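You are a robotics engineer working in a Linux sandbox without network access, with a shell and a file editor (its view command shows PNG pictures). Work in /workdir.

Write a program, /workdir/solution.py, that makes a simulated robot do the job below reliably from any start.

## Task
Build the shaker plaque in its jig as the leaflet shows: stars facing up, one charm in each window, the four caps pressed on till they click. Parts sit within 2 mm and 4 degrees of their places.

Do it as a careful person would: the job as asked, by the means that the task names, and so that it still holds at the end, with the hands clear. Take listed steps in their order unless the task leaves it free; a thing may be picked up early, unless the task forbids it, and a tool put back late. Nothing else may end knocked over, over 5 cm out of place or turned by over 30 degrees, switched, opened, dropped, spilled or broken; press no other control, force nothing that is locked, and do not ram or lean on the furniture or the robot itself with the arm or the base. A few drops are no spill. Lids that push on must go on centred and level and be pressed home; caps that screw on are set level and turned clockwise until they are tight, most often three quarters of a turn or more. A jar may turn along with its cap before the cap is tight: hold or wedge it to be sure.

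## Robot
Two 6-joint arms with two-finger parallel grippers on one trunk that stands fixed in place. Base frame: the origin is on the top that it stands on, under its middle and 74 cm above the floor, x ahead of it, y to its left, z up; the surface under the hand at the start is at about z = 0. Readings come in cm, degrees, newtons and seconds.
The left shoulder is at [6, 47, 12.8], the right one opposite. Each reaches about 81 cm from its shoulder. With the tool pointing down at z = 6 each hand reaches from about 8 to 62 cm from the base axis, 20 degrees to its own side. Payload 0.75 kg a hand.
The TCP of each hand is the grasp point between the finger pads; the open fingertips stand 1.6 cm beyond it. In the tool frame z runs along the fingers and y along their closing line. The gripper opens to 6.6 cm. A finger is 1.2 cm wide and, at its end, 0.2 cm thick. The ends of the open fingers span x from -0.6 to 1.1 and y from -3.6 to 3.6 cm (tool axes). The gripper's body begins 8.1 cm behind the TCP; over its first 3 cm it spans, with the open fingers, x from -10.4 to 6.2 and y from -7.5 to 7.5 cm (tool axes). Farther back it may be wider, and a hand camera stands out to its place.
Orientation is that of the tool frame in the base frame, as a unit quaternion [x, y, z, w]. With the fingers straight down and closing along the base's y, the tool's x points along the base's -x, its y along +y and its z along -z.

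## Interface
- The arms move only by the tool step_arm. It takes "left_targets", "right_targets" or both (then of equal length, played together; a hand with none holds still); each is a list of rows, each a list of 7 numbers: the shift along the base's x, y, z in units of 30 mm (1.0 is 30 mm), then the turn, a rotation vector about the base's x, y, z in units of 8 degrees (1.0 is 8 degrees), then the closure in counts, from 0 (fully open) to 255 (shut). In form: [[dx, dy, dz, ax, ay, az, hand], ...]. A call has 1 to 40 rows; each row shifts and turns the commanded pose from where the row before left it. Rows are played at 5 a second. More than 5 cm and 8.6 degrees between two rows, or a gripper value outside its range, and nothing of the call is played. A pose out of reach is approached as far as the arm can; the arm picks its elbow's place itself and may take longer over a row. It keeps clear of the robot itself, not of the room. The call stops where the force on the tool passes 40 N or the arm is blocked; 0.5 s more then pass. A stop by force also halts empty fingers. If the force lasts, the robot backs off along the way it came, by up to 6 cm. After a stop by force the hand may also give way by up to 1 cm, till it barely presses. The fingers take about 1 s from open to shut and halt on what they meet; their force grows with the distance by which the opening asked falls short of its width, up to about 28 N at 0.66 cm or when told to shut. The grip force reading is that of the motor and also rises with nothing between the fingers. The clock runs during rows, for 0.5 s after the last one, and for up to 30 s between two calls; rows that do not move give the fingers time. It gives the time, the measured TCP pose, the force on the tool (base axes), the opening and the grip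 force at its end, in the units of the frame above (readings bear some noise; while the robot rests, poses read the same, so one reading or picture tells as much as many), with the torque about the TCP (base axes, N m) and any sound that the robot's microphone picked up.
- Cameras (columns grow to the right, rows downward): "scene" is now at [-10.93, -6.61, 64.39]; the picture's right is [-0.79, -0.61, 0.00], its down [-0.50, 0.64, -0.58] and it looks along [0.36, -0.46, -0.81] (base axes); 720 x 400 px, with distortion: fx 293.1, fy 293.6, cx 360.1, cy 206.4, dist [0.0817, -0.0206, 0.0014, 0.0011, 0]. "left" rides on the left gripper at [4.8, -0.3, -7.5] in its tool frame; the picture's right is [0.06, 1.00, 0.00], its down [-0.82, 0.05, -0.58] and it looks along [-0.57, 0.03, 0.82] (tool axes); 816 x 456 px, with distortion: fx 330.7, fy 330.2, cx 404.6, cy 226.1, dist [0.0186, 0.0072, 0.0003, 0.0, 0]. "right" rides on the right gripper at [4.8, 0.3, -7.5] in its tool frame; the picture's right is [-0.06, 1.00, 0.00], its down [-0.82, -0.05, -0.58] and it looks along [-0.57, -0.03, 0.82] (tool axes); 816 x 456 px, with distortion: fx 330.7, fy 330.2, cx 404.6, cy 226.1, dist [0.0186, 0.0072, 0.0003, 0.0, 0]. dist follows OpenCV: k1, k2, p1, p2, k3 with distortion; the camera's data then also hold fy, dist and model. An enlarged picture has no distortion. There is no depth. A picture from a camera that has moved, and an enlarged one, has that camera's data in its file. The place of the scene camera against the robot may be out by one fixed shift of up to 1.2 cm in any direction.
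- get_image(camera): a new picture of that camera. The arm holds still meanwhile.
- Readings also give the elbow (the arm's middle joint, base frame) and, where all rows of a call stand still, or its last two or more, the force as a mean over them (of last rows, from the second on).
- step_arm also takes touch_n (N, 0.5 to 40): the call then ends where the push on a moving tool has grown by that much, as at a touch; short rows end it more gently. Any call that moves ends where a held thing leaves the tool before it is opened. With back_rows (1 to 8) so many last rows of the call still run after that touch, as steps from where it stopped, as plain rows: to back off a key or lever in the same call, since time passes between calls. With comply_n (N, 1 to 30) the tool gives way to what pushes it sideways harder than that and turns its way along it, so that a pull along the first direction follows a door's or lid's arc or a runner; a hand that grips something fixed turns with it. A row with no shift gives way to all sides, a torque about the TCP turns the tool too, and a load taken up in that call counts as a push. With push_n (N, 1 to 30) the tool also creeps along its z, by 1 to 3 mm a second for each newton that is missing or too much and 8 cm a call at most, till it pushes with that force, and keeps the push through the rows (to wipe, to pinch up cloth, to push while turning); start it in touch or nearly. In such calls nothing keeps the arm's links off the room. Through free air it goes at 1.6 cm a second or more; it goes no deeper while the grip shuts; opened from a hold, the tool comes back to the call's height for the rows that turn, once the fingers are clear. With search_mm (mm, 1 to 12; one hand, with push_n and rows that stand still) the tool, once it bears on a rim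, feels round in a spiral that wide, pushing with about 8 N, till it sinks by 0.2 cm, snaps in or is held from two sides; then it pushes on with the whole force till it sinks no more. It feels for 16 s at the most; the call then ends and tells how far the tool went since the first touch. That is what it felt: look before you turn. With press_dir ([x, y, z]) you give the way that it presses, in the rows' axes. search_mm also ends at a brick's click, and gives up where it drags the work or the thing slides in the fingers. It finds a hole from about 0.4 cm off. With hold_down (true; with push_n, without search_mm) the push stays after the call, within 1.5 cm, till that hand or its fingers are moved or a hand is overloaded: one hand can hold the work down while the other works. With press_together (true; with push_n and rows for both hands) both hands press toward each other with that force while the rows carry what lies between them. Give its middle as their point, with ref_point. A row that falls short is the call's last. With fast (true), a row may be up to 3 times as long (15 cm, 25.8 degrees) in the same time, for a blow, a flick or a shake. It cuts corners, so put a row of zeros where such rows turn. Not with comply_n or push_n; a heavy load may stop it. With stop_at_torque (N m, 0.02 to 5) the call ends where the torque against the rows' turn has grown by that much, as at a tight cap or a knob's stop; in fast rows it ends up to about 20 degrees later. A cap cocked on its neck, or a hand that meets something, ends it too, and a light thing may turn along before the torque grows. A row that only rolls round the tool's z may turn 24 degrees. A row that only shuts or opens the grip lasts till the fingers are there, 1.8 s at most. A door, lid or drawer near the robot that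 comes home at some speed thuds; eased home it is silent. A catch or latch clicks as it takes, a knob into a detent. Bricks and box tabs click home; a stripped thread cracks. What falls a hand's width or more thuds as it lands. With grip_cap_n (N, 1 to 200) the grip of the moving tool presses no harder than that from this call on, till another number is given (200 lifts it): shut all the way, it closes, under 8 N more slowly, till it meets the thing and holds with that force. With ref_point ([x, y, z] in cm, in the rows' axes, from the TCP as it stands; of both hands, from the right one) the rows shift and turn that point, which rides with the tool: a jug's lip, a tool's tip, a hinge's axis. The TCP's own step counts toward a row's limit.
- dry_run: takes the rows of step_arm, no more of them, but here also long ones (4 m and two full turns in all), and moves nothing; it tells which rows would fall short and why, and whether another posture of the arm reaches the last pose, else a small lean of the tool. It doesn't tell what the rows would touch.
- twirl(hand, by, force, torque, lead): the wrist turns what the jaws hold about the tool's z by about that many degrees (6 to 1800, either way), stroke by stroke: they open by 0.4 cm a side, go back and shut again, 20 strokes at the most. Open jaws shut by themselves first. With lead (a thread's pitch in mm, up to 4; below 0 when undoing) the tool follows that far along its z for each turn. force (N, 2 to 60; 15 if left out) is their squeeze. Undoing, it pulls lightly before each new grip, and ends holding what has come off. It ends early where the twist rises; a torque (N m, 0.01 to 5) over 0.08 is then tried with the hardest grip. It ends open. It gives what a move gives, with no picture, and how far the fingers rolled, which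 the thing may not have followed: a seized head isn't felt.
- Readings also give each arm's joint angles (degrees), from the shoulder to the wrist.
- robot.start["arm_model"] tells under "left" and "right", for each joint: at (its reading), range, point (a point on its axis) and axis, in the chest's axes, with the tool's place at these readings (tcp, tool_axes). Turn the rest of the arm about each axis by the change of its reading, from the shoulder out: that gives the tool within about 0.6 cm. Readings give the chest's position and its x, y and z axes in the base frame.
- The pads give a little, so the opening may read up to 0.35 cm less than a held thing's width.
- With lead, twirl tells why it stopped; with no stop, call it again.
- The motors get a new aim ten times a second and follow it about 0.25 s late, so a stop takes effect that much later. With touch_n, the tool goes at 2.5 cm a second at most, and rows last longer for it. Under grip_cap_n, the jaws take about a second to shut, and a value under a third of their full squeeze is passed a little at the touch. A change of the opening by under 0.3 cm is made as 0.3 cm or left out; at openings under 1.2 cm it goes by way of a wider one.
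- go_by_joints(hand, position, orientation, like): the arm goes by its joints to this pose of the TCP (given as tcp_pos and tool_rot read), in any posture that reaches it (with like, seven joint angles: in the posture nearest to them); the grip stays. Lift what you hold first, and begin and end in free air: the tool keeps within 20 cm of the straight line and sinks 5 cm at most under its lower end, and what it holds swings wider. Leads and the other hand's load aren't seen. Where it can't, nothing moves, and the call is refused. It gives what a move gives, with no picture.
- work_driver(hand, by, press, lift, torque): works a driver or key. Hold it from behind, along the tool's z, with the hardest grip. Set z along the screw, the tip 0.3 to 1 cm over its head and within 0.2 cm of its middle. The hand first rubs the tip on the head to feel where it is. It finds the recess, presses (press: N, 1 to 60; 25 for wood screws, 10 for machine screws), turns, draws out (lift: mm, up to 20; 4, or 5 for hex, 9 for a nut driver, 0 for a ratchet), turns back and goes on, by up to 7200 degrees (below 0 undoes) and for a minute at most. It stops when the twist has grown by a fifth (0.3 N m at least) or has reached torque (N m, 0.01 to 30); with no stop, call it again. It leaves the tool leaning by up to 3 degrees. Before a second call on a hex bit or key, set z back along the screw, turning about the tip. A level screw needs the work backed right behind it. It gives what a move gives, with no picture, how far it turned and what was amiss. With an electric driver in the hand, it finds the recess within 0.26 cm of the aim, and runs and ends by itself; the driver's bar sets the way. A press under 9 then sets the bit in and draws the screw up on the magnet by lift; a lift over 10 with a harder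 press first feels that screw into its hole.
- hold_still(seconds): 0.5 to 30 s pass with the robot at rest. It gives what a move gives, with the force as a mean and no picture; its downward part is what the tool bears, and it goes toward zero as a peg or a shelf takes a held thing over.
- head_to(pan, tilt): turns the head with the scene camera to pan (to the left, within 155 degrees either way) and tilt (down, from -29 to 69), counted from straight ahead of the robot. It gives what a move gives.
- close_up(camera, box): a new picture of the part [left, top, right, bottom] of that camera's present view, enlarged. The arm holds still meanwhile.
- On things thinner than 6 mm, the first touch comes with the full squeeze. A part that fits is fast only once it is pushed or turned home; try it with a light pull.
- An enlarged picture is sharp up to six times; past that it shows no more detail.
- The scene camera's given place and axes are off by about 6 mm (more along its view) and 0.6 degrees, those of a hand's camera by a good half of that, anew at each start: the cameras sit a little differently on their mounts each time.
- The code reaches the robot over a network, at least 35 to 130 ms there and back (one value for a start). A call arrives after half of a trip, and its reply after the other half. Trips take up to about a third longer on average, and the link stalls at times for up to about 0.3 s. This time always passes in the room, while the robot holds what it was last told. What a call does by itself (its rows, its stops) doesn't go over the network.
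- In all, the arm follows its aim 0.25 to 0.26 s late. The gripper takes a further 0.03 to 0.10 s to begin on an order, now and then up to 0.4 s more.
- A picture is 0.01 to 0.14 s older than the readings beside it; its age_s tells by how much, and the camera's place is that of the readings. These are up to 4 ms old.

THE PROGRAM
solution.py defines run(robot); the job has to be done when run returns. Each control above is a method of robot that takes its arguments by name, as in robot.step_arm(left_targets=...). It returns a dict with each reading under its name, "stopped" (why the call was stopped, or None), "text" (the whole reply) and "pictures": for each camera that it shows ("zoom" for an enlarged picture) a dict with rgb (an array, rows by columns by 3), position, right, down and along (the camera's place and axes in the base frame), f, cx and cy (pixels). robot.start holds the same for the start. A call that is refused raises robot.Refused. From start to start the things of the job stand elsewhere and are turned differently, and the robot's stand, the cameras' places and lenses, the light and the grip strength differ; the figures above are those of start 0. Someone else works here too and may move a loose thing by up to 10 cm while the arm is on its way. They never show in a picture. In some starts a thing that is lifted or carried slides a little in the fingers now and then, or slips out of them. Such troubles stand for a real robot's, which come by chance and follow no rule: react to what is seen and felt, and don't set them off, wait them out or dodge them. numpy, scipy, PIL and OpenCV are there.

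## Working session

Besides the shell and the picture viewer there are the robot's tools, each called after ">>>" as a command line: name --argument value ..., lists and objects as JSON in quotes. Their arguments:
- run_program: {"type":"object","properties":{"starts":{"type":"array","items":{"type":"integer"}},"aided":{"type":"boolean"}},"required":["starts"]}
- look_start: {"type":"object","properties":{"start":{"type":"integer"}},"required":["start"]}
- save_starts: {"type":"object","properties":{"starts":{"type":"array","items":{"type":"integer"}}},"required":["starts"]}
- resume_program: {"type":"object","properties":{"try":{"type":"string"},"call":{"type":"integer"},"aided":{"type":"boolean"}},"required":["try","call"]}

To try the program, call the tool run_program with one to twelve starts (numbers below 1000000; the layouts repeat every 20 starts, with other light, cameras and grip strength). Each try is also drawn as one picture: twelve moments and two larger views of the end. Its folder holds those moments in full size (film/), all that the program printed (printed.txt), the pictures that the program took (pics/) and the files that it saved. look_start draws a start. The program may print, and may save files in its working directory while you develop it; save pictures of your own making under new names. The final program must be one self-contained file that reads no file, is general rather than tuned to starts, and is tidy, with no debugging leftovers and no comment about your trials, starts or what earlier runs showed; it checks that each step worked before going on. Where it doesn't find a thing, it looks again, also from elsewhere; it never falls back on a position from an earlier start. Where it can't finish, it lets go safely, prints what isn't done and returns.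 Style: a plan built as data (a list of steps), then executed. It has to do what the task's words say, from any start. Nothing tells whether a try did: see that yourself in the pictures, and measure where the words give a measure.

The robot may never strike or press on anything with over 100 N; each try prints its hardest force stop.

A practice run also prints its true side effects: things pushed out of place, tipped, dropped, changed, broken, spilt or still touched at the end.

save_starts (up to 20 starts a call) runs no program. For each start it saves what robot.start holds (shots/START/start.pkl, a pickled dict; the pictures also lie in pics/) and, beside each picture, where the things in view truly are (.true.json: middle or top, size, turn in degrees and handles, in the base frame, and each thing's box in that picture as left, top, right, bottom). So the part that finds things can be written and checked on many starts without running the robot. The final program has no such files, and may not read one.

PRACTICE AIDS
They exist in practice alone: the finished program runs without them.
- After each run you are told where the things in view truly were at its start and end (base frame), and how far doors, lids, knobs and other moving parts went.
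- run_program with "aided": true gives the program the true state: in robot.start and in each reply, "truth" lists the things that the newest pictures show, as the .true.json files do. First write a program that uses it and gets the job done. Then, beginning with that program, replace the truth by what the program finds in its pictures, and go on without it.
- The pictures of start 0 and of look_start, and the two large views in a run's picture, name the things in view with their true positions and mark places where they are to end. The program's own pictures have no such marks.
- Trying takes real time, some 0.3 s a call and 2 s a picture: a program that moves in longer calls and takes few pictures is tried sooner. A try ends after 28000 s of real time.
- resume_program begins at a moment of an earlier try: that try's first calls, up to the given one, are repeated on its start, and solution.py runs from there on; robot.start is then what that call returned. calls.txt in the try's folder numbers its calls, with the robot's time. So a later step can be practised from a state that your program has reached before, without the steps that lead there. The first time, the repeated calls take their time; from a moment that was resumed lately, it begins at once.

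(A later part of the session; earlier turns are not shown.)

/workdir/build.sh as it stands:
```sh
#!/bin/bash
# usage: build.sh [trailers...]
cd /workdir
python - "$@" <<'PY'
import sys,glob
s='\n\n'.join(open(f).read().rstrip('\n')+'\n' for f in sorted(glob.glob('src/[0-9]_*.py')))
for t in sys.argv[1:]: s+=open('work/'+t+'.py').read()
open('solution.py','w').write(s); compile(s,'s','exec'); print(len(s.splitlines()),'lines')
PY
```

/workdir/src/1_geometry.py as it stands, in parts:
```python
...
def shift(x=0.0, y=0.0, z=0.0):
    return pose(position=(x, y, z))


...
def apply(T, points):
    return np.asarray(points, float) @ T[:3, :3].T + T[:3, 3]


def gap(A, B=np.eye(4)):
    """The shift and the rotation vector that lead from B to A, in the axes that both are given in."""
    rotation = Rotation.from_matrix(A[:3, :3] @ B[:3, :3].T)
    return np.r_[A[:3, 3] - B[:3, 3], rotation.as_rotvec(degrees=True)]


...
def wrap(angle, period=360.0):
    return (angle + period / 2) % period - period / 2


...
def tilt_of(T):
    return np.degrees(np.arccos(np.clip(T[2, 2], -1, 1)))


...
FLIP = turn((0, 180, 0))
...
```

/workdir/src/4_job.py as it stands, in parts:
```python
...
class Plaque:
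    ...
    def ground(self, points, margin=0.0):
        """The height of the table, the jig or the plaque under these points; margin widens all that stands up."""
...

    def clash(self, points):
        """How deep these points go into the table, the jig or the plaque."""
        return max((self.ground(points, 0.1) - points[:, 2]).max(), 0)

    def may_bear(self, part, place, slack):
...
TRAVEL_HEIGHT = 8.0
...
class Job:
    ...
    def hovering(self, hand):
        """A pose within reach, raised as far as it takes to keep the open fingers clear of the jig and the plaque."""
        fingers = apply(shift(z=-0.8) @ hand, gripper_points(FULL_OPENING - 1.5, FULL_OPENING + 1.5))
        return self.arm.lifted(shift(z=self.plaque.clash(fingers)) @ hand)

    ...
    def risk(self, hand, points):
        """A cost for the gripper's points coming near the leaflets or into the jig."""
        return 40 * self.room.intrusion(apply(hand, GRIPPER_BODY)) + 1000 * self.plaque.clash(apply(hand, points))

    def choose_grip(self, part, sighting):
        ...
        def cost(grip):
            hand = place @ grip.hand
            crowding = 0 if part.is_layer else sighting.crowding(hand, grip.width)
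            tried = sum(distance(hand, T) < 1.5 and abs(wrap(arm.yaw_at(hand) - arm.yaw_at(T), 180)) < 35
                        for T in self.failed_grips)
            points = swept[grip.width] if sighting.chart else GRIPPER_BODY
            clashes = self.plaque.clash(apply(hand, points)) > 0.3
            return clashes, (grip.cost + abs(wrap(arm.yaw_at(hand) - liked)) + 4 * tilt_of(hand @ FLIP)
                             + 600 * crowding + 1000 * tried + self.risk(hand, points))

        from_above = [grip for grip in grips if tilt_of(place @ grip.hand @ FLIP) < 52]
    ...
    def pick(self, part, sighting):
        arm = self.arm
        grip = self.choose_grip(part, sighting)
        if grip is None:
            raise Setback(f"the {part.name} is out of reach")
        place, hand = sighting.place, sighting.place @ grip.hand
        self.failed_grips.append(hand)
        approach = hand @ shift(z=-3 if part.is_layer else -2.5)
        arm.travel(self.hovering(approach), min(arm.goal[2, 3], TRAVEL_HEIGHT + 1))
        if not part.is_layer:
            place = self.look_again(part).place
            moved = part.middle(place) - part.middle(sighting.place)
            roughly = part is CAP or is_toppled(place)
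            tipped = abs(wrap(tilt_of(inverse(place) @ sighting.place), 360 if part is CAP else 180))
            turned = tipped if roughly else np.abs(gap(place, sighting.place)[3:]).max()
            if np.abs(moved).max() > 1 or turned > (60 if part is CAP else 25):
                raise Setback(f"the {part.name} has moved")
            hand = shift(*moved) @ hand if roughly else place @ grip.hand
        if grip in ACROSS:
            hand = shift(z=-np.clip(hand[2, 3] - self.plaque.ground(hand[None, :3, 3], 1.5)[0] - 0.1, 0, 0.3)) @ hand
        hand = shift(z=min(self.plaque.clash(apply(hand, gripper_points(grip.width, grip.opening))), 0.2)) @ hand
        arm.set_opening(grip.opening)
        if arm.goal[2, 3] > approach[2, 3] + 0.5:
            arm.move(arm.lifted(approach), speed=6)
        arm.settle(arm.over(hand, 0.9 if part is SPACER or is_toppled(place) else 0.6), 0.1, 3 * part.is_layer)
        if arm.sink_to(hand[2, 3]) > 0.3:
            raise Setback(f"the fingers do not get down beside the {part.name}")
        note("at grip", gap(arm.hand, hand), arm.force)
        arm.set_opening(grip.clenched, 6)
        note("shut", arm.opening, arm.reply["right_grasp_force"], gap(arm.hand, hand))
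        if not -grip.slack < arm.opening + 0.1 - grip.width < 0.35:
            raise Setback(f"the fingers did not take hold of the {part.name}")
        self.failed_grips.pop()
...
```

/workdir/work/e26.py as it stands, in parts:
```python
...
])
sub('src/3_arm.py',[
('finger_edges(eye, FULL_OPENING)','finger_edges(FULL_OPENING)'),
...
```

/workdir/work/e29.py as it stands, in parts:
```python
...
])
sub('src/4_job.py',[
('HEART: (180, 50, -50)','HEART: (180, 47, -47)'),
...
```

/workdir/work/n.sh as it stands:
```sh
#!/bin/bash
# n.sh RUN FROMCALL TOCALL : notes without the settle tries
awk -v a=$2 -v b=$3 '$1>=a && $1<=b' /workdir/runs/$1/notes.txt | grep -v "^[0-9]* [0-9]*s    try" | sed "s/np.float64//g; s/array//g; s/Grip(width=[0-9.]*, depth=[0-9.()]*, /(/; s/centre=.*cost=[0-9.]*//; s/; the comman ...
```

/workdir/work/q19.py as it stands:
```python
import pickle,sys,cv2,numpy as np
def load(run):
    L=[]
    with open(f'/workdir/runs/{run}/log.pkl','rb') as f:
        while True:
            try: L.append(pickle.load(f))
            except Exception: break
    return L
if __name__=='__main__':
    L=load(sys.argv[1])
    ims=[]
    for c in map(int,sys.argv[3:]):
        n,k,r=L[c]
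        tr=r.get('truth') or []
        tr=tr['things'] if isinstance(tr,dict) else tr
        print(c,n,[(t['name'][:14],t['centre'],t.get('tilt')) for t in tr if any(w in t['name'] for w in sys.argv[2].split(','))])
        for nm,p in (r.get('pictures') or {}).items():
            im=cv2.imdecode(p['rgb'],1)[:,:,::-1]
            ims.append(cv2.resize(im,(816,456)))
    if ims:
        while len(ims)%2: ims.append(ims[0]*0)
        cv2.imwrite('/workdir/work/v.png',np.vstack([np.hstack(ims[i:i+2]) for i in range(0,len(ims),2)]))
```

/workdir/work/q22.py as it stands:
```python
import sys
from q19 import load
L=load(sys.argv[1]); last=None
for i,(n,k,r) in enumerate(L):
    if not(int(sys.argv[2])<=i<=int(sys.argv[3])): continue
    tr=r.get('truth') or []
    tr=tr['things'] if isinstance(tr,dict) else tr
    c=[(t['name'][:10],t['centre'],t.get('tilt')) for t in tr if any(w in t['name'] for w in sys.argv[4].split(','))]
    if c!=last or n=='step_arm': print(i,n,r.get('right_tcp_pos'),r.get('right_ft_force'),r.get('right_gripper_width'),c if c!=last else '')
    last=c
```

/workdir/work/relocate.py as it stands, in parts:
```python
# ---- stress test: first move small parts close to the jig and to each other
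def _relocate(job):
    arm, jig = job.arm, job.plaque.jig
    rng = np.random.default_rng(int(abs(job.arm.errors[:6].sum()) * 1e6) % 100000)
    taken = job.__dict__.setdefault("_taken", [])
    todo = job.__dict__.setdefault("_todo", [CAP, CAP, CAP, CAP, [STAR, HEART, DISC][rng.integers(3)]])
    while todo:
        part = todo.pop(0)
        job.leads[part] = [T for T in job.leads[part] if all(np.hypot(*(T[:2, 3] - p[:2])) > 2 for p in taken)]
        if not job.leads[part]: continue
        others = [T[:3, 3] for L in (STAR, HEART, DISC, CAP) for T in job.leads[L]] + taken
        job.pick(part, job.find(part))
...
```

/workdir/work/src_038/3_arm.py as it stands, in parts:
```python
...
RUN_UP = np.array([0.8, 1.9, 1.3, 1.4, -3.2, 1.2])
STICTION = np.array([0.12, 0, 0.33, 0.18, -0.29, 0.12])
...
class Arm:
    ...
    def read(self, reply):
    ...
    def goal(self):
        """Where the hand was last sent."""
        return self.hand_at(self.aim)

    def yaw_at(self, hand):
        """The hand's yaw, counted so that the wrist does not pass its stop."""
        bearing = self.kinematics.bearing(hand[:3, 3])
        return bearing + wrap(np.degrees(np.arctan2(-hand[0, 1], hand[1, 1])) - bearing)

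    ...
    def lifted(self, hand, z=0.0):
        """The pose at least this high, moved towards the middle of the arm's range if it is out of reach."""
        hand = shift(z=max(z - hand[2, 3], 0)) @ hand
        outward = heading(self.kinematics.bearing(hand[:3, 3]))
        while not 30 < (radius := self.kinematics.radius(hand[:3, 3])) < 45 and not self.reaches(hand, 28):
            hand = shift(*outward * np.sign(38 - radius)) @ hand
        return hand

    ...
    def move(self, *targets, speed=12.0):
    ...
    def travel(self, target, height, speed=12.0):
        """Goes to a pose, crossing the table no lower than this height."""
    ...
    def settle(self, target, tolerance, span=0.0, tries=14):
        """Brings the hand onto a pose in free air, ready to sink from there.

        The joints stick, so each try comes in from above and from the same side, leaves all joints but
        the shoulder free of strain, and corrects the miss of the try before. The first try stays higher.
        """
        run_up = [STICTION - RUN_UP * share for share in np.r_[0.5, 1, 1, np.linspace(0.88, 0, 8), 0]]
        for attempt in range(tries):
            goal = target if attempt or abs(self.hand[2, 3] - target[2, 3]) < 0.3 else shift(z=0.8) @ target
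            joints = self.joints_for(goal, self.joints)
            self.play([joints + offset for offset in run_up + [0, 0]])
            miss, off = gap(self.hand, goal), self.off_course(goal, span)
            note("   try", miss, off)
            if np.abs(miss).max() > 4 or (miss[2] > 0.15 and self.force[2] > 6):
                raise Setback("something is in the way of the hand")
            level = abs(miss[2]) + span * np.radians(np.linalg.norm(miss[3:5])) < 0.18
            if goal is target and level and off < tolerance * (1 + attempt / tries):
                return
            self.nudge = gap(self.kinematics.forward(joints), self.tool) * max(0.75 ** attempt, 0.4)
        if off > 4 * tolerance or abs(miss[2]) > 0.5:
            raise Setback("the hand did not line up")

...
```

```bash
cd /workdir && grep -h NOW runs/041_*/notes.txt | cut -c1-260; for s in 306 312; do echo == $s; grep -n -B7 -A6 "SETBACK" runs/041_start$s/notes.txt | sed 's/np.float64//g; s/array//g; s/  */ /g' | cut -c1-150; done; cd work; python q22.py 041_start306 250 650 "heart,disc,star ch" | grep "\[(" | sed 's/  */ /g' | cut -c1-210 | tail -22
```

```text
167 314s NOW [('star', [10.7, -24.2], 0), ('heart', [25.2, -10.8], 0), ('disc', [3.1, -17.3], 0), ('press', [33.4, -26.4], 0), ('press', [34.5, -31.8], 0), ('press', [33.3, -15.3], 0), ('press', [31.4, -10.5], 0)]
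161 302s NOW [('star', [35.0, -33.8], 51), ('heart', [9.8, -5.6], 0), ('disc', [6.9, -19.9], 0), ('press', [33.4, -23.3], 0), ('press', [21.7, -20.9], 0), ('press', [21.9, -25.7], 0), ('press', [33.2, -18.8], 0)]
158 285s NOW [('star', [36.4, -8.0], 0), ('heart', [24.5, 0.0], 0), ('disc', [34.0, -31.8], 0), ('press', [22.7, -16.3], 0), ('press', [22.6, -28.3], 0), ('press', [31.8, -12.0], 0), ('press', [34.2, -22.4], 0)]
164 324s NOW [('star', [19.1, 3.5], 0), ('heart', [38.9, -23.3], 0), ('disc', [25.3, -25.9], 0), ('press', [26.0, -17.1], 0), ('press', [30.2, -12.5], 0), ('press', [38.3, -15.3], 0), ('press', [28.0, -29.7], 26)]
163 304s NOW [('star', [8.3, -18.6], 0), ('heart', [19.7, -24.4], 0), ('disc', [35.4, 6.6], 0), ('press', [28.9, -12.0], 0), ('press', [33.2, -20.4], 0), ('press', [33.9, -30.3], 0), ('press', [22.5, -13.4], 0)]
164 315s NOW [('star', [10.5, 1.1], 0), ('heart', [15.5, -3.9], 0), ('disc', [22.1, -13.4], 0), ('press', [33.4, -27.7], 0), ('press', [33.0, -15.1], 0), ('press', [25.4, -11.3], 0), ('press', [32.9, -20.5], 0)]
== 306
167-293 529s grip 86.54 0.00 2.08 cost (False, (1.9000711163302526)) clash 0
168-296 531s measure heart charm 0.94 [0.95] 2 [ 9.75 -7.07 0.06] -93.43 0.02
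169-298 537s try [-0.12 0.05 0.07 -0.15 -0.07 -0.16] 0.12
170-299 540s try [ 0.08 0.02 -0.06 0.02 -0.09 0.63] 0.09
171-301 544s at grip [ 0.05 0.01 0.01 0.19 -0.15 0.13] [ 0. -0.8 2.3]
172-302 546s shut 1.93 29.80 [ 0.06 -0. -0.03 0.19 -0.15 0.29]
173-303 548s STOPPED stopped in row 9 (right hand): the held thing left the tool; the commanded pose is now the measured one
174:303 548s SETBACK the arm stopped: stopped in row 9 (right hand): the held thing left the tool; the commanded pose is now the measured one
175-306 553s ===== 6 put_in heart charm t 553.10
176-307 553s grip 86.68 0.00 2.08 cost (False, (2.0930016030704337)) clash 0
177-310 555s measure heart charm 0.94 [0.97] 1 [ 9.73 -7.88 0.08] -107.00 0.07
178-311 555s grip 73.00 0.00 2.08 cost (False, (11.547348091717481)) clash 0
179-314 558s measure heart charm 0.93 [0.95] 2 [ 9.69 -7.83 0.05] -106.98 0.03
180-316 564s try [ 0.03 0.28 0.63 1.55 -0.5 -0.16] 0.13
== 312
291-504 880s ===== 12 cap_post 1 t 880.30
292-505 880s grip 60.00 0.00 1.44 cost (False, (5.917611489658128)) clash 1.45
293-508 883s measure cap 0.75 [0.97] 1 [ 31.04 -12.46 0.06] 0.17 0.04
294-509 883s grip 90.00 10.00 1.44 cost (False, (75.93028136754589)) clash 0
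295-512 887s measure cap 0.80 [0.93] 1 [ 31.06 -12.45 0.07] 0.40 0.05
296-514 893s try [-0.01 0.07 -0.03 -0.17 -0.22 -0.16] 0.08
297-515 896s try [ 0.35 -0.42 0.65 -0.16 -0.24 0.3 ] 0.62
298:515 896s SETBACK something is in the way of the hand
299-518 902s ===== 12 cap_post 1 t 901.60
300-519 902s grip 45.00 0.00 1.44 cost (False, (9.052748143936554)) clash 1.38
301-522 905s measure cap 0.79 [0.85] 2 [ 31.03 -12.45 0.03] 0.08 0.03
302-523 905s grip 90.00 10.00 1.44 cost (False, (1075.9117810912428)) clash 0
303-526 913s measure cap 0.81 [0.91] 1 [ 31.06 -12.43 0.05] 0.33 0.04
304-528 919s try [-0.02 -0.08 -0.1 0.04 0.06 0.16] 0.06
305-529 922s try [-0.02 -0. -0.04 0.09 -0.1 -0.21] 0.02
306-531 926s at grip [-0.03 -0.01 0.05 0.24 -0.28 -0.2 ] [-0.5 -0.4 1.4]
307-532 928s shut 1.34 33.30 [-0.05 -0.01 -0.05 0.16 -0.2 -0.2 ]
308-537 932s in hand cap [0.97] [-0.01 0.28 -0.18 12.94 -0.16 -0.17] 1.34
309-539 932s seated [0.89] [-0.06 0.08 -0.05 -0.01 -0.01 -0.18]
310-539 932s post [0.86] [ 0.06 -0.07 -0. 0. 0. -0. ]
311:539 932s SETBACK row 1 steps farther than a row can; nothing moved
312-541 935s set down [20.75 -7.25 0.54] 90.00 24.00 1.22
313-543 943s try [-0.08 0.02 -0.14 0.02 0.07 -0.19] 0.09
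314-544 946s try [-0.01 0.1 0.16 0.28 -0.12 0.02] 0.06
315-549 957s ===== 12 cap_post 1 t 957.20
316-550 957s grip 75.00 0.00 1.44 cost (False, (5.345667426270268)) clash 0
317-553 960s measure cap 0.89 [0.98] 2 [20.75 -7.4 0.11] -0.15 0.08
366 step_arm [28.11, -26.81, 5.08] [-0.3, -0.3, 0.9] 2.18 [('yellow sta', [27.9, -19.3, 2.8], 180), ('red heart ', [28.1, -23.1, 2.8], 0), ('pink disc ', [28.1, -27.2, 3.5], 0)]
367 step_arm [28.04, -26.82, 4.99] [-0.3, -0.2, 0.2] 2.79 [('yellow sta', [27.9, -19.3, 2.8], 180), ('red heart ', [28.1, -23.1, 2.8], 0), ('pink disc ', [28.1, -27.2, 2.8], 0)]
409 step_arm [27.98, -23.0, 5.63] [-1.5, -0.6, -0.2] 4.87 [('yellow sta', [27.9, -19.3, 2.8], 180), ('red heart ', [28.1, -23.1, 2.8], 0), ('pink disc ', [28.0, -27.2, 2.8], 0)]
410 step_arm [27.89, -22.85, 4.99] [-0.5, -1.3, 1.6] 4.87 [('yellow sta', [27.8, -19.3, 2.7], 180), ('red heart ', [28.0, -23.1, 2.7], 0), ('pink disc ', [28.0, -27.2, 2.7], 0)]
413 step_arm [27.87, -22.85, 4.9] [-0.8, -0.4, 0.8] 6.17 [('yellow sta', [27.9, -19.3, 2.8], 180), ('red heart ', [28.3, -23.0, 2.8], 0), ('pink disc ', [28.2, -27.2, 2.8], 0)]
484 step_arm [26.59, -16.28, 6.03] [-1.0, -0.8, 0.2] 1.36 [('yellow sta', [27.9, -19.4, 2.8], 180), ('red heart ', [28.3, -23.1, 2.8], 0), ('pink disc ', [28.3, -27.3, 2.8], 0)]
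489 step_arm [26.55, -16.34, 5.94] [-1.2, -2.8, 0.6] 2.67 [('yellow sta', [27.9, -19.4, 2.8], 180), ('red heart ', [28.3, -23.1, 2.8], 0), ('pink disc ', [28.2, -27.3, 2.8], 0)]
499 step_arm [26.66, -16.35, 6.97] [0.5, -1.2, 12.5] 0.0 [('yellow sta', [27.9, -19.4, 2.7], 180), ('red heart ', [28.3, -23.1, 2.8], 0), ('pink disc ', [28.2, -27.3, 2.8], 0)]
500 step_arm [26.65, -16.3, 6.95] [1.1, -1.4, 17.7] 0.0 [('yellow sta', [27.9, -19.4, 2.7], 180), ('red heart ', [28.3, -23.1, 2.8], 0), ('pink disc ', [28.2, -27.2, 2.8], 0)]
501 step_arm [26.66, -16.35, 6.88] [1.8, 0.6, 22.5] 0.0 [('yellow sta', [27.9, -19.4, 2.7], 180), ('red heart ', [28.3, -23.1, 2.7], 0), ('pink disc ', [28.2, -27.2, 2.8], 0)]
502 step_arm [26.66, -16.35, 6.9] [0.7, 0.5, 6.2] 0.0 [('yellow sta', [27.9, -19.4, 2.7], 180), ('red heart ', [28.3, -23.1, 2.8], 0), ('pink disc ', [28.2, -27.2, 2.8], 0)]
503 step_arm [26.39, -16.82, 8.48] [-0.2, 0.1, -2.1] 0.0 [('yellow sta', [27.9, -19.4, 2.8], 180), ('red heart ', [28.3, -23.1, 2.8], 0), ('pink disc ', [28.2, -27.3, 2.8], 0)]
546 step_arm [29.72, -16.34, 7.0] [0.6, 1.2, 10.9] 0.0 [('yellow sta', [27.9, -19.4, 2.7], 180), ('red heart ', [28.3, -23.1, 2.7], 0), ('pink disc ', [28.2, -27.3, 2.8], 0)]
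548 step_arm [29.77, -16.33, 6.91] [0.1, -0.8, 3.2] 0.0 [('yellow sta', [27.9, -19.4, 2.8], 180), ('red heart ', [28.3, -23.1, 2.8], 0), ('pink disc ', [28.2, -27.3, 2.8], 0)]
578 step_arm [26.51, -30.14, 6.0] [1.1, 2.5, 1.3] 1.34 [('yellow sta', [27.9, -19.4, 2.8], 180), ('red heart ', [28.3, -23.2, 2.8], 0), ('pink disc ', [28.2, -27.3, 2.8], 0)]
594 step_arm [26.47, -30.0, 6.98] [0.5, -0.6, 12.8] 0.0 [('yellow sta', [27.9, -19.4, 2.8], 180), ('red heart ', [28.3, -23.2, 2.8], 0), ('pink disc ', [28.2, -27.3, 2.7], 0)]
596 step_arm [26.33, -29.92, 6.85] [0.7, 0.3, 20.0] 0.0 [('yellow sta', [27.9, -19.4, 2.8], 180), ('red heart ', [28.3, -23.2, 2.7], 0), ('pink disc ', [28.2, -27.3, 2.7], 0)]
597 step_arm [26.33, -29.96, 6.88] [-0.9, 1.3, 3.6] 0.0 [('yellow sta', [27.9, -19.4, 2.8], 180), ('red heart ', [28.3, -23.2, 2.8], 0), ('pink disc ', [28.2, -27.3, 2.8], 0)]
638 step_arm [29.75, -30.24, 7.03] [0.6, 0.4, 8.5] 0.0 [('yellow sta', [27.9, -19.4, 2.8], 180), ('red heart ', [28.3, -23.2, 2.7], 0), ('pink disc ', [28.2, -27.3, 2.7], 0)]
641 step_arm [29.79, -30.19, 6.88] [-0.6, -3.2, 26.1] 0.0 [('yellow sta', [27.9, -19.4, 2.8], 180), ('red heart ', [28.3, -23.1, 2.7], 0), ('pink disc ', [28.2, -27.3, 2.7], 0)]
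642 step_arm [29.78, -30.2, 6.91] [0.7, 0.9, 4.2] 0.0 [('yellow sta', [27.9, -19.4, 2.8], 180), ('red heart ', [28.3, -23.1, 2.8], 0), ('pink disc ', [28.2, -27.3, 2.7], 0)]
643 step_arm [29.43, -30.44, 8.8] [0.7, 0.3, -1.8] 0.0 [('yellow sta', [27.9, -19.4, 2.8], 180), ('red heart ', [28.3, -23.1, 2.8], 0), ('pink disc ', [28.2, -27.3, 2.8], 0)]
```

```bash
cd /workdir/work && python q22.py 041_start306 403 416 "plaque back,clear pane,heart" | sed 's/  */ /g' | cut -c1-220; ./n.sh 041_start306 395 420 | grep -E "entered|down|laid|in hand"; cat > q31.py <<'E'
import sys,glob,re,numpy as np
from q19 import load
for f in sorted(glob.glob('/workdir/runs/0[234]*/log.pkl')):
    run=f.split('/')[-2]
    if int(run[:3])<23 or int(run.split('start')[1])>1000: continue
    steps={}
    for l in open(f'/workdir/runs/{run}/notes.txt'):
        w=l.split()
        if '=====' in l: steps.setdefault(int(w[3]),int(w[0]))
    if 8 not in steps or 14 not in steps: continue
    L=load(run); pos={}; snap={}
    for i,(n,k,r) in enumerate(L):
        tr=r.get('truth') or []; tr=tr['things'] if isinstance(tr,dict) else tr
        for t in tr:
            if 'heart' in t['name'] or 'disc' in t['name']: pos[t['name'][:3]]=np.array(t['centre'][:2])
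        snap[i]=dict(pos)
    if not pos: continue
    def err(i):
        p=snap[i]; x=27.87 if p['red'][0]<30 else 32.87
        return max(np.hypot(*(p['red']-(x,-23.25))),np.hypot(*(p['pin']-(x,-27.25))))
    print(run,[round(float(err(i)),2) for i in (steps[9],steps[10],steps[11],len(L)-1)])
E
python q31.py
```

```text
403 close_up None None None [('clear pane', [27.9, -23.2, 5.9], 3), ('red heart ', [28.1, -23.1, 2.8], 0), ('plaque bac', [28.0, -23.2, 2.8], 0)]
404 step_arm [28.12, -22.94, 7.16] [0.0, -1.2, -0.3] 4.87 [('clear pane', [28.0, -23.1, 6.0], 2), ('red heart ', [28.1, -23.1, 2.8], 0), ('plaque bac', [28.0, -23.2, 2.8], 0)]
405 step_arm [28.21, -22.91, 6.48] [-0.2, -0.2, -0.6] 4.87 [('clear pane', [28.1, -23.1, 5.3], 2), ('red heart ', [28.1, -23.1, 2.8], 0), ('plaque bac', [28.0, -23.2, 2.8], 0)]
406 step_arm [28.08, -22.95, 6.51] [-0.4, -1.2, 0.5] 4.87 [('clear pane', [28.0, -23.2, 5.3], 2), ('red heart ', [28.1, -23.1, 2.8], 0), ('plaque bac', [28.0, -23.2, 2.8], 0)]
409 step_arm [27.98, -23.0, 5.63] [-1.5, -0.6, -0.2] 4.87 [('clear pane', [27.9, -23.2, 4.5], 1), ('red heart ', [28.1, -23.1, 2.8], 0), ('plaque bac', [28.0, -23.2, 2.8], 0)]
410 step_arm [27.89, -22.85, 4.99] [-0.5, -1.3, 1.6] 4.87 [('clear pane', [27.8, -23.1, 3.8], 0), ('red heart ', [28.0, -23.1, 2.7], 0), ('plaque bac', [27.9, -23.2, 2.8], 0)]
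413 step_arm [27.87, -22.85, 4.9] [-0.8, -0.4, 0.8] 6.17 [('clear pane', [27.9, -23.1, 3.5], 0), ('red heart ', [28.3, -23.0, 2.8], 0), ('plaque bac', [27.9, -23.2, 2.8], 0)]
414 step_arm [27.71, -23.03, 8.53] [1.0, -0.1, -2.3] 6.17 
415 step_arm [27.77, -23.03, 8.6] [0.4, 0.3, -2.3] 6.47 
416 step_arm [28.04, -26.77, 10.44] [1.4, 2.1, 0.2] 6.47 
403 696s in hand clear pane [0.82] [ 0.02 0.09 -0.2 -1.23 -1.71 0.01] 4.87
408 707s in hand clear pane [0.97] [-0.01 -0.06 0.01 -0. -1.48 0.01] 4.87
409 710s entered -0.04 [-0.09 -0.05 -0.39 -0.28 -1.15 -0.07] [-1.5 -0.6 -0.2]
412 712s in hand clear pane [0.88] [-0.01 0.08 -0.04 -0.06 -0.33 -0.02] 4.87
412 712s down [-0.21 0.18 0.24 -0.31 -0.52 0.17] [-0.5 -1.3 1.6]
417 720s laid [-0.11 0.01 -0.04 -0.14 -0.01 0.25]
023_start41 [0.14, 0.14, 0.14, 0.09]
023_start44 [0.15, 0.15, 0.15, 0.09]
023_start47 [0.27, 0.27, 0.27, 0.14]
023_start48 [0.06, 0.06, 0.06, 0.17]
023_start49 [0.2, 0.2, 0.2, 0.06]
023_start50 [0.06, 0.09, 0.09, 0.17]
023_start51 [0.17, 0.17, 0.17, 0.09]
023_start53 [0.27, 0.27, 0.24, 0.14]
023_start55 [0.15, 0.15, 0.15, 0.06]
023_start56 [0.15, 0.2, 0.15, 0.06]
023_start59 [0.17, 0.09, 0.09, 0.18]
024_start42 [0.2, 0.2, 0.2, 0.09]
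024_start56 [0.28, 0.28, 0.28, 0.06]
024_start60 [0.2, 0.2, 0.27, 0.14]
024_start61 [0.2, 0.2, 0.2, 0.06]
024_start63 [0.14, 0.14, 0.14, 0.17]
024_start65 [0.15, 0.15, 0.15, 0.09]
024_start66 [0.27, 0.27, 0.27, 0.15]
039_start215 [0.34, 0.34, 0.34, 0.2]
041_start302 [0.2, 0.14, 0.14, 0.06]
041_start306 [0.27, 0.5, 0.5, 0.46]
041_start309 [0.14, 0.14, 0.14, 0.09]
041_start312 [0.06, 0.06, 0.06, 0.06]
041_start318 [0.14, 0.14, 0.14, 0.15]
041_start319 [0.18, 0.09, 0.09, 0.18]
```

View /workdir/start0/pics/000_scene.png

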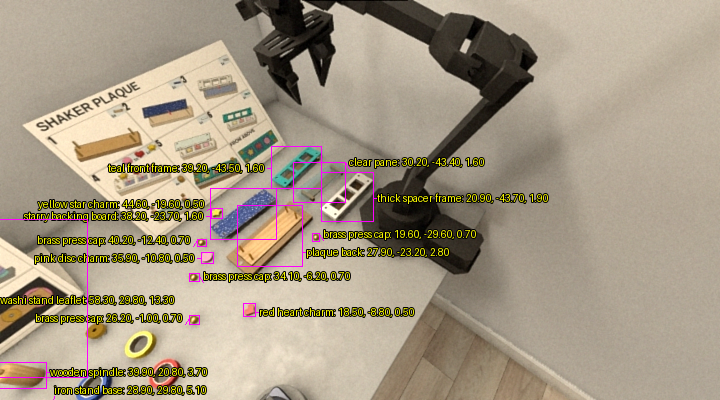

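```bash
cd /workdir && python - <<'E'
def sub(f,a,b,n=1):
    s=open(f).read(); assert s.count(a)==n,(f,a,s.count(a)); open(f,'w').write(s.replace(a,b))
A,J='src/3_arm.py','src/4_job.py'
sub(A,'''        run_up = [STICTION - RUN_UP * share''','''        remaining = gap(target, self.goal)
        if np.linalg.norm(remaining[:3]) > 3.5 or np.linalg.norm(remaining[3:]) > 4:
            self.move(shift(z=1.5) @ target, speed=6)
        run_up = [STICTION - RUN_UP * share''')
sub(J,'''        approach = hand @ shift(z=-3 if part.is_layer else -2.5)
        arm.travel(self.hovering(approach), min(arm.goal[2, 3], TRAVEL_HEIGHT + 1))
''','''        approach = self.hovering(hand @ shift(z=-3 if part.is_layer else -2.5))
        arm.travel(approach, min(arm.goal[2, 3], TRAVEL_HEIGHT + 1))
''')
sub(J,'''        if arm.goal[2, 3] > approach[2, 3] + 0.5:
            arm.move(arm.lifted(approach), speed=6)
''','')
sub(J,'''    def clash(self, points):
        """How deep these points go into the table, the jig or the plaque."""
        return max((self.ground(points, 0.1) - points[:, 2]).max(), 0)
''','''    def clash(self, points, margin=0.1):
        """How deep these points go into the table, the jig or the plaque."""
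        return max((self.ground(points, margin) - points[:, 2]).max(), 0)
''')
sub(J,'''            clashes = self.plaque.clash(apply(hand, points)) > 0.3
            return clashes, (grip.cost + abs(wrap(arm.yaw_at(hand) - liked)) + 4 * tilt_of(hand @ FLIP)
                             + 600 * crowding + 1000 * tried + self.risk(hand, points))
''','''            clashes, is_tight = (self.plaque.clash(apply(hand, points), margin) > 0.3 for margin in (0.1, 0.35))
            return clashes, (grip.cost + abs(wrap(arm.yaw_at(hand) - liked)) + 4 * tilt_of(hand @ FLIP)
                             + 80 * is_tight + 600 * crowding + 1000 * tried + self.risk(hand, points))
''')
E
cat work/inject.txt; sed -n 30,60p work/inject.py; grep -n "def settle" -A28 src/3_arm.py | head -40
```

```text
{"from":1000,"layer":(0,8,45),"charm":(1,32,70),"cap":(0,10,50),"seed":21}
    return _play0(self, aims, closures)
Arm.play, Job.pick = _play, _pick
_measure0 = Job.measure
def _measure(self, part, guess):
    s = _measure0(self, part, guess)
    word = {"starry board": "starry", "spacer frame": "spacer", "clear pane": "pane", "teal front frame": "teal", "cap": "press cap"}.get(part.name, part.name)
    if s is None or tilt_of(s.place) > 2 or distance(s.place, guess) > 1: note("   truth", truth_near(s.place if s else guess, word))
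    return s
Job.measure = _measure
_lower0, _pick1 = Job.lower, Job.pick
def _pick2(self, part, sighting):
    _INJ["late"] = False
    if _CFG.get("late") and _START % 2 and _START >= _CFG["from"]:
        kind = "layer" if part.is_layer else "cap" if part is CAP else "charm"
        key = ("late", part.name, len(self.plaque.caps)); n = _INJ["seen"][key] = _INJ["seen"].get(key, 0) + 1
        _INJ["job"], _INJ["left"], _INJ["late"] = self, None, n <= _CFG[kind][0]
        return _pick0(self, part, sighting)
    return _pick1(self, part, sighting)
def _lower(self, z):
    if _INJ.get("late"): _INJ["late"], _INJ["left"] = False, int(_RNG.integers(0, 17 if self.load.part.is_layer else 9))
    return _lower0(self, z)
Job.pick, Job.lower = _pick2, _lower
236:    def settle(self, target, tolerance, span=0.0, tries=14):
237-        """Brings the hand onto a pose in free air, ready to sink from there.
238-
239-        The joints stick, so each try comes in from above and from the same side, leaves all joints but
240-        the shoulder free of strain, and corrects the miss of the try before. The first try stays higher.
241-        """
242-        remaining = gap(target, self.goal)
243-        if np.linalg.norm(remaining[:3]) > 3.5 or np.linalg.norm(remaining[3:]) > 4:
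244-            self.move(shift(z=1.5) @ target, speed=6)
245-        run_up = [STICTION - RUN_UP * share for share in np.r_[0.5, 1, 1, np.linspace(0.88, 0, 8), 0]]
246-        for attempt in range(tries):
247-            goal = target if attempt or abs(self.hand[2, 3] - target[2, 3]) < 0.3 else shift(z=0.8) @ target
248-            joints = self.joints_for(goal, self.joints)
249-            self.play([joints + offset for offset in run_up + [0, 0]])
250-            miss, off = gap(self.hand, goal), self.off_course(goal, span)
251-            note("   try", miss, off)
252-            if np.abs(miss).max() > 4 or (miss[2] > 0.15 and self.force[2] > 6):
253-                raise Setback("something is in the way of the hand")
254-            level = abs(miss[2]) + span * np.radians(np.linalg.norm(miss[3:5])) < 0.18
255-            if goal is target and level and off < tolerance * (1 + attempt / tries):
256-                return
257-            self.nudge = gap(self.kinematics.forward(joints), self.tool) * max(0.75 ** attempt, 0.4)
258-        if off > 4 * tolerance or abs(miss[2]) > 0.5:
259-            raise Setback("the hand did not line up")
260-
261-    def sink(self, depth):
262-        """Lowers the hand by the shoulder alone, so that the other joints stay where they stick."""
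263-        step = np.eye(6)[1] * depth / -self.shoulder_slope()[2]
264-        count = max(int(abs(depth) / 0.08), 2)
```

```bash
cd /workdir && python - <<'E'
s=open('work/relocate.py').read()
s=s.replace('def _relocate(job):\n','def _relocate(job):\n    if _START >= 1000: return\n')
open('work/relocate.py','w').write(s)
E
echo '{"from":1000,"layer":(1,14,50),"charm":(0,32,70),"cap":(1,10,50),"seed":33}' > work/inject.txt; ./build.sh dev inject relocate; rm -f runs/01[0-6]_*/log.pkl; df -h . | tail -1
```

```text
2071 lines
/dev/vda        252G   21G   61G  26% /
```

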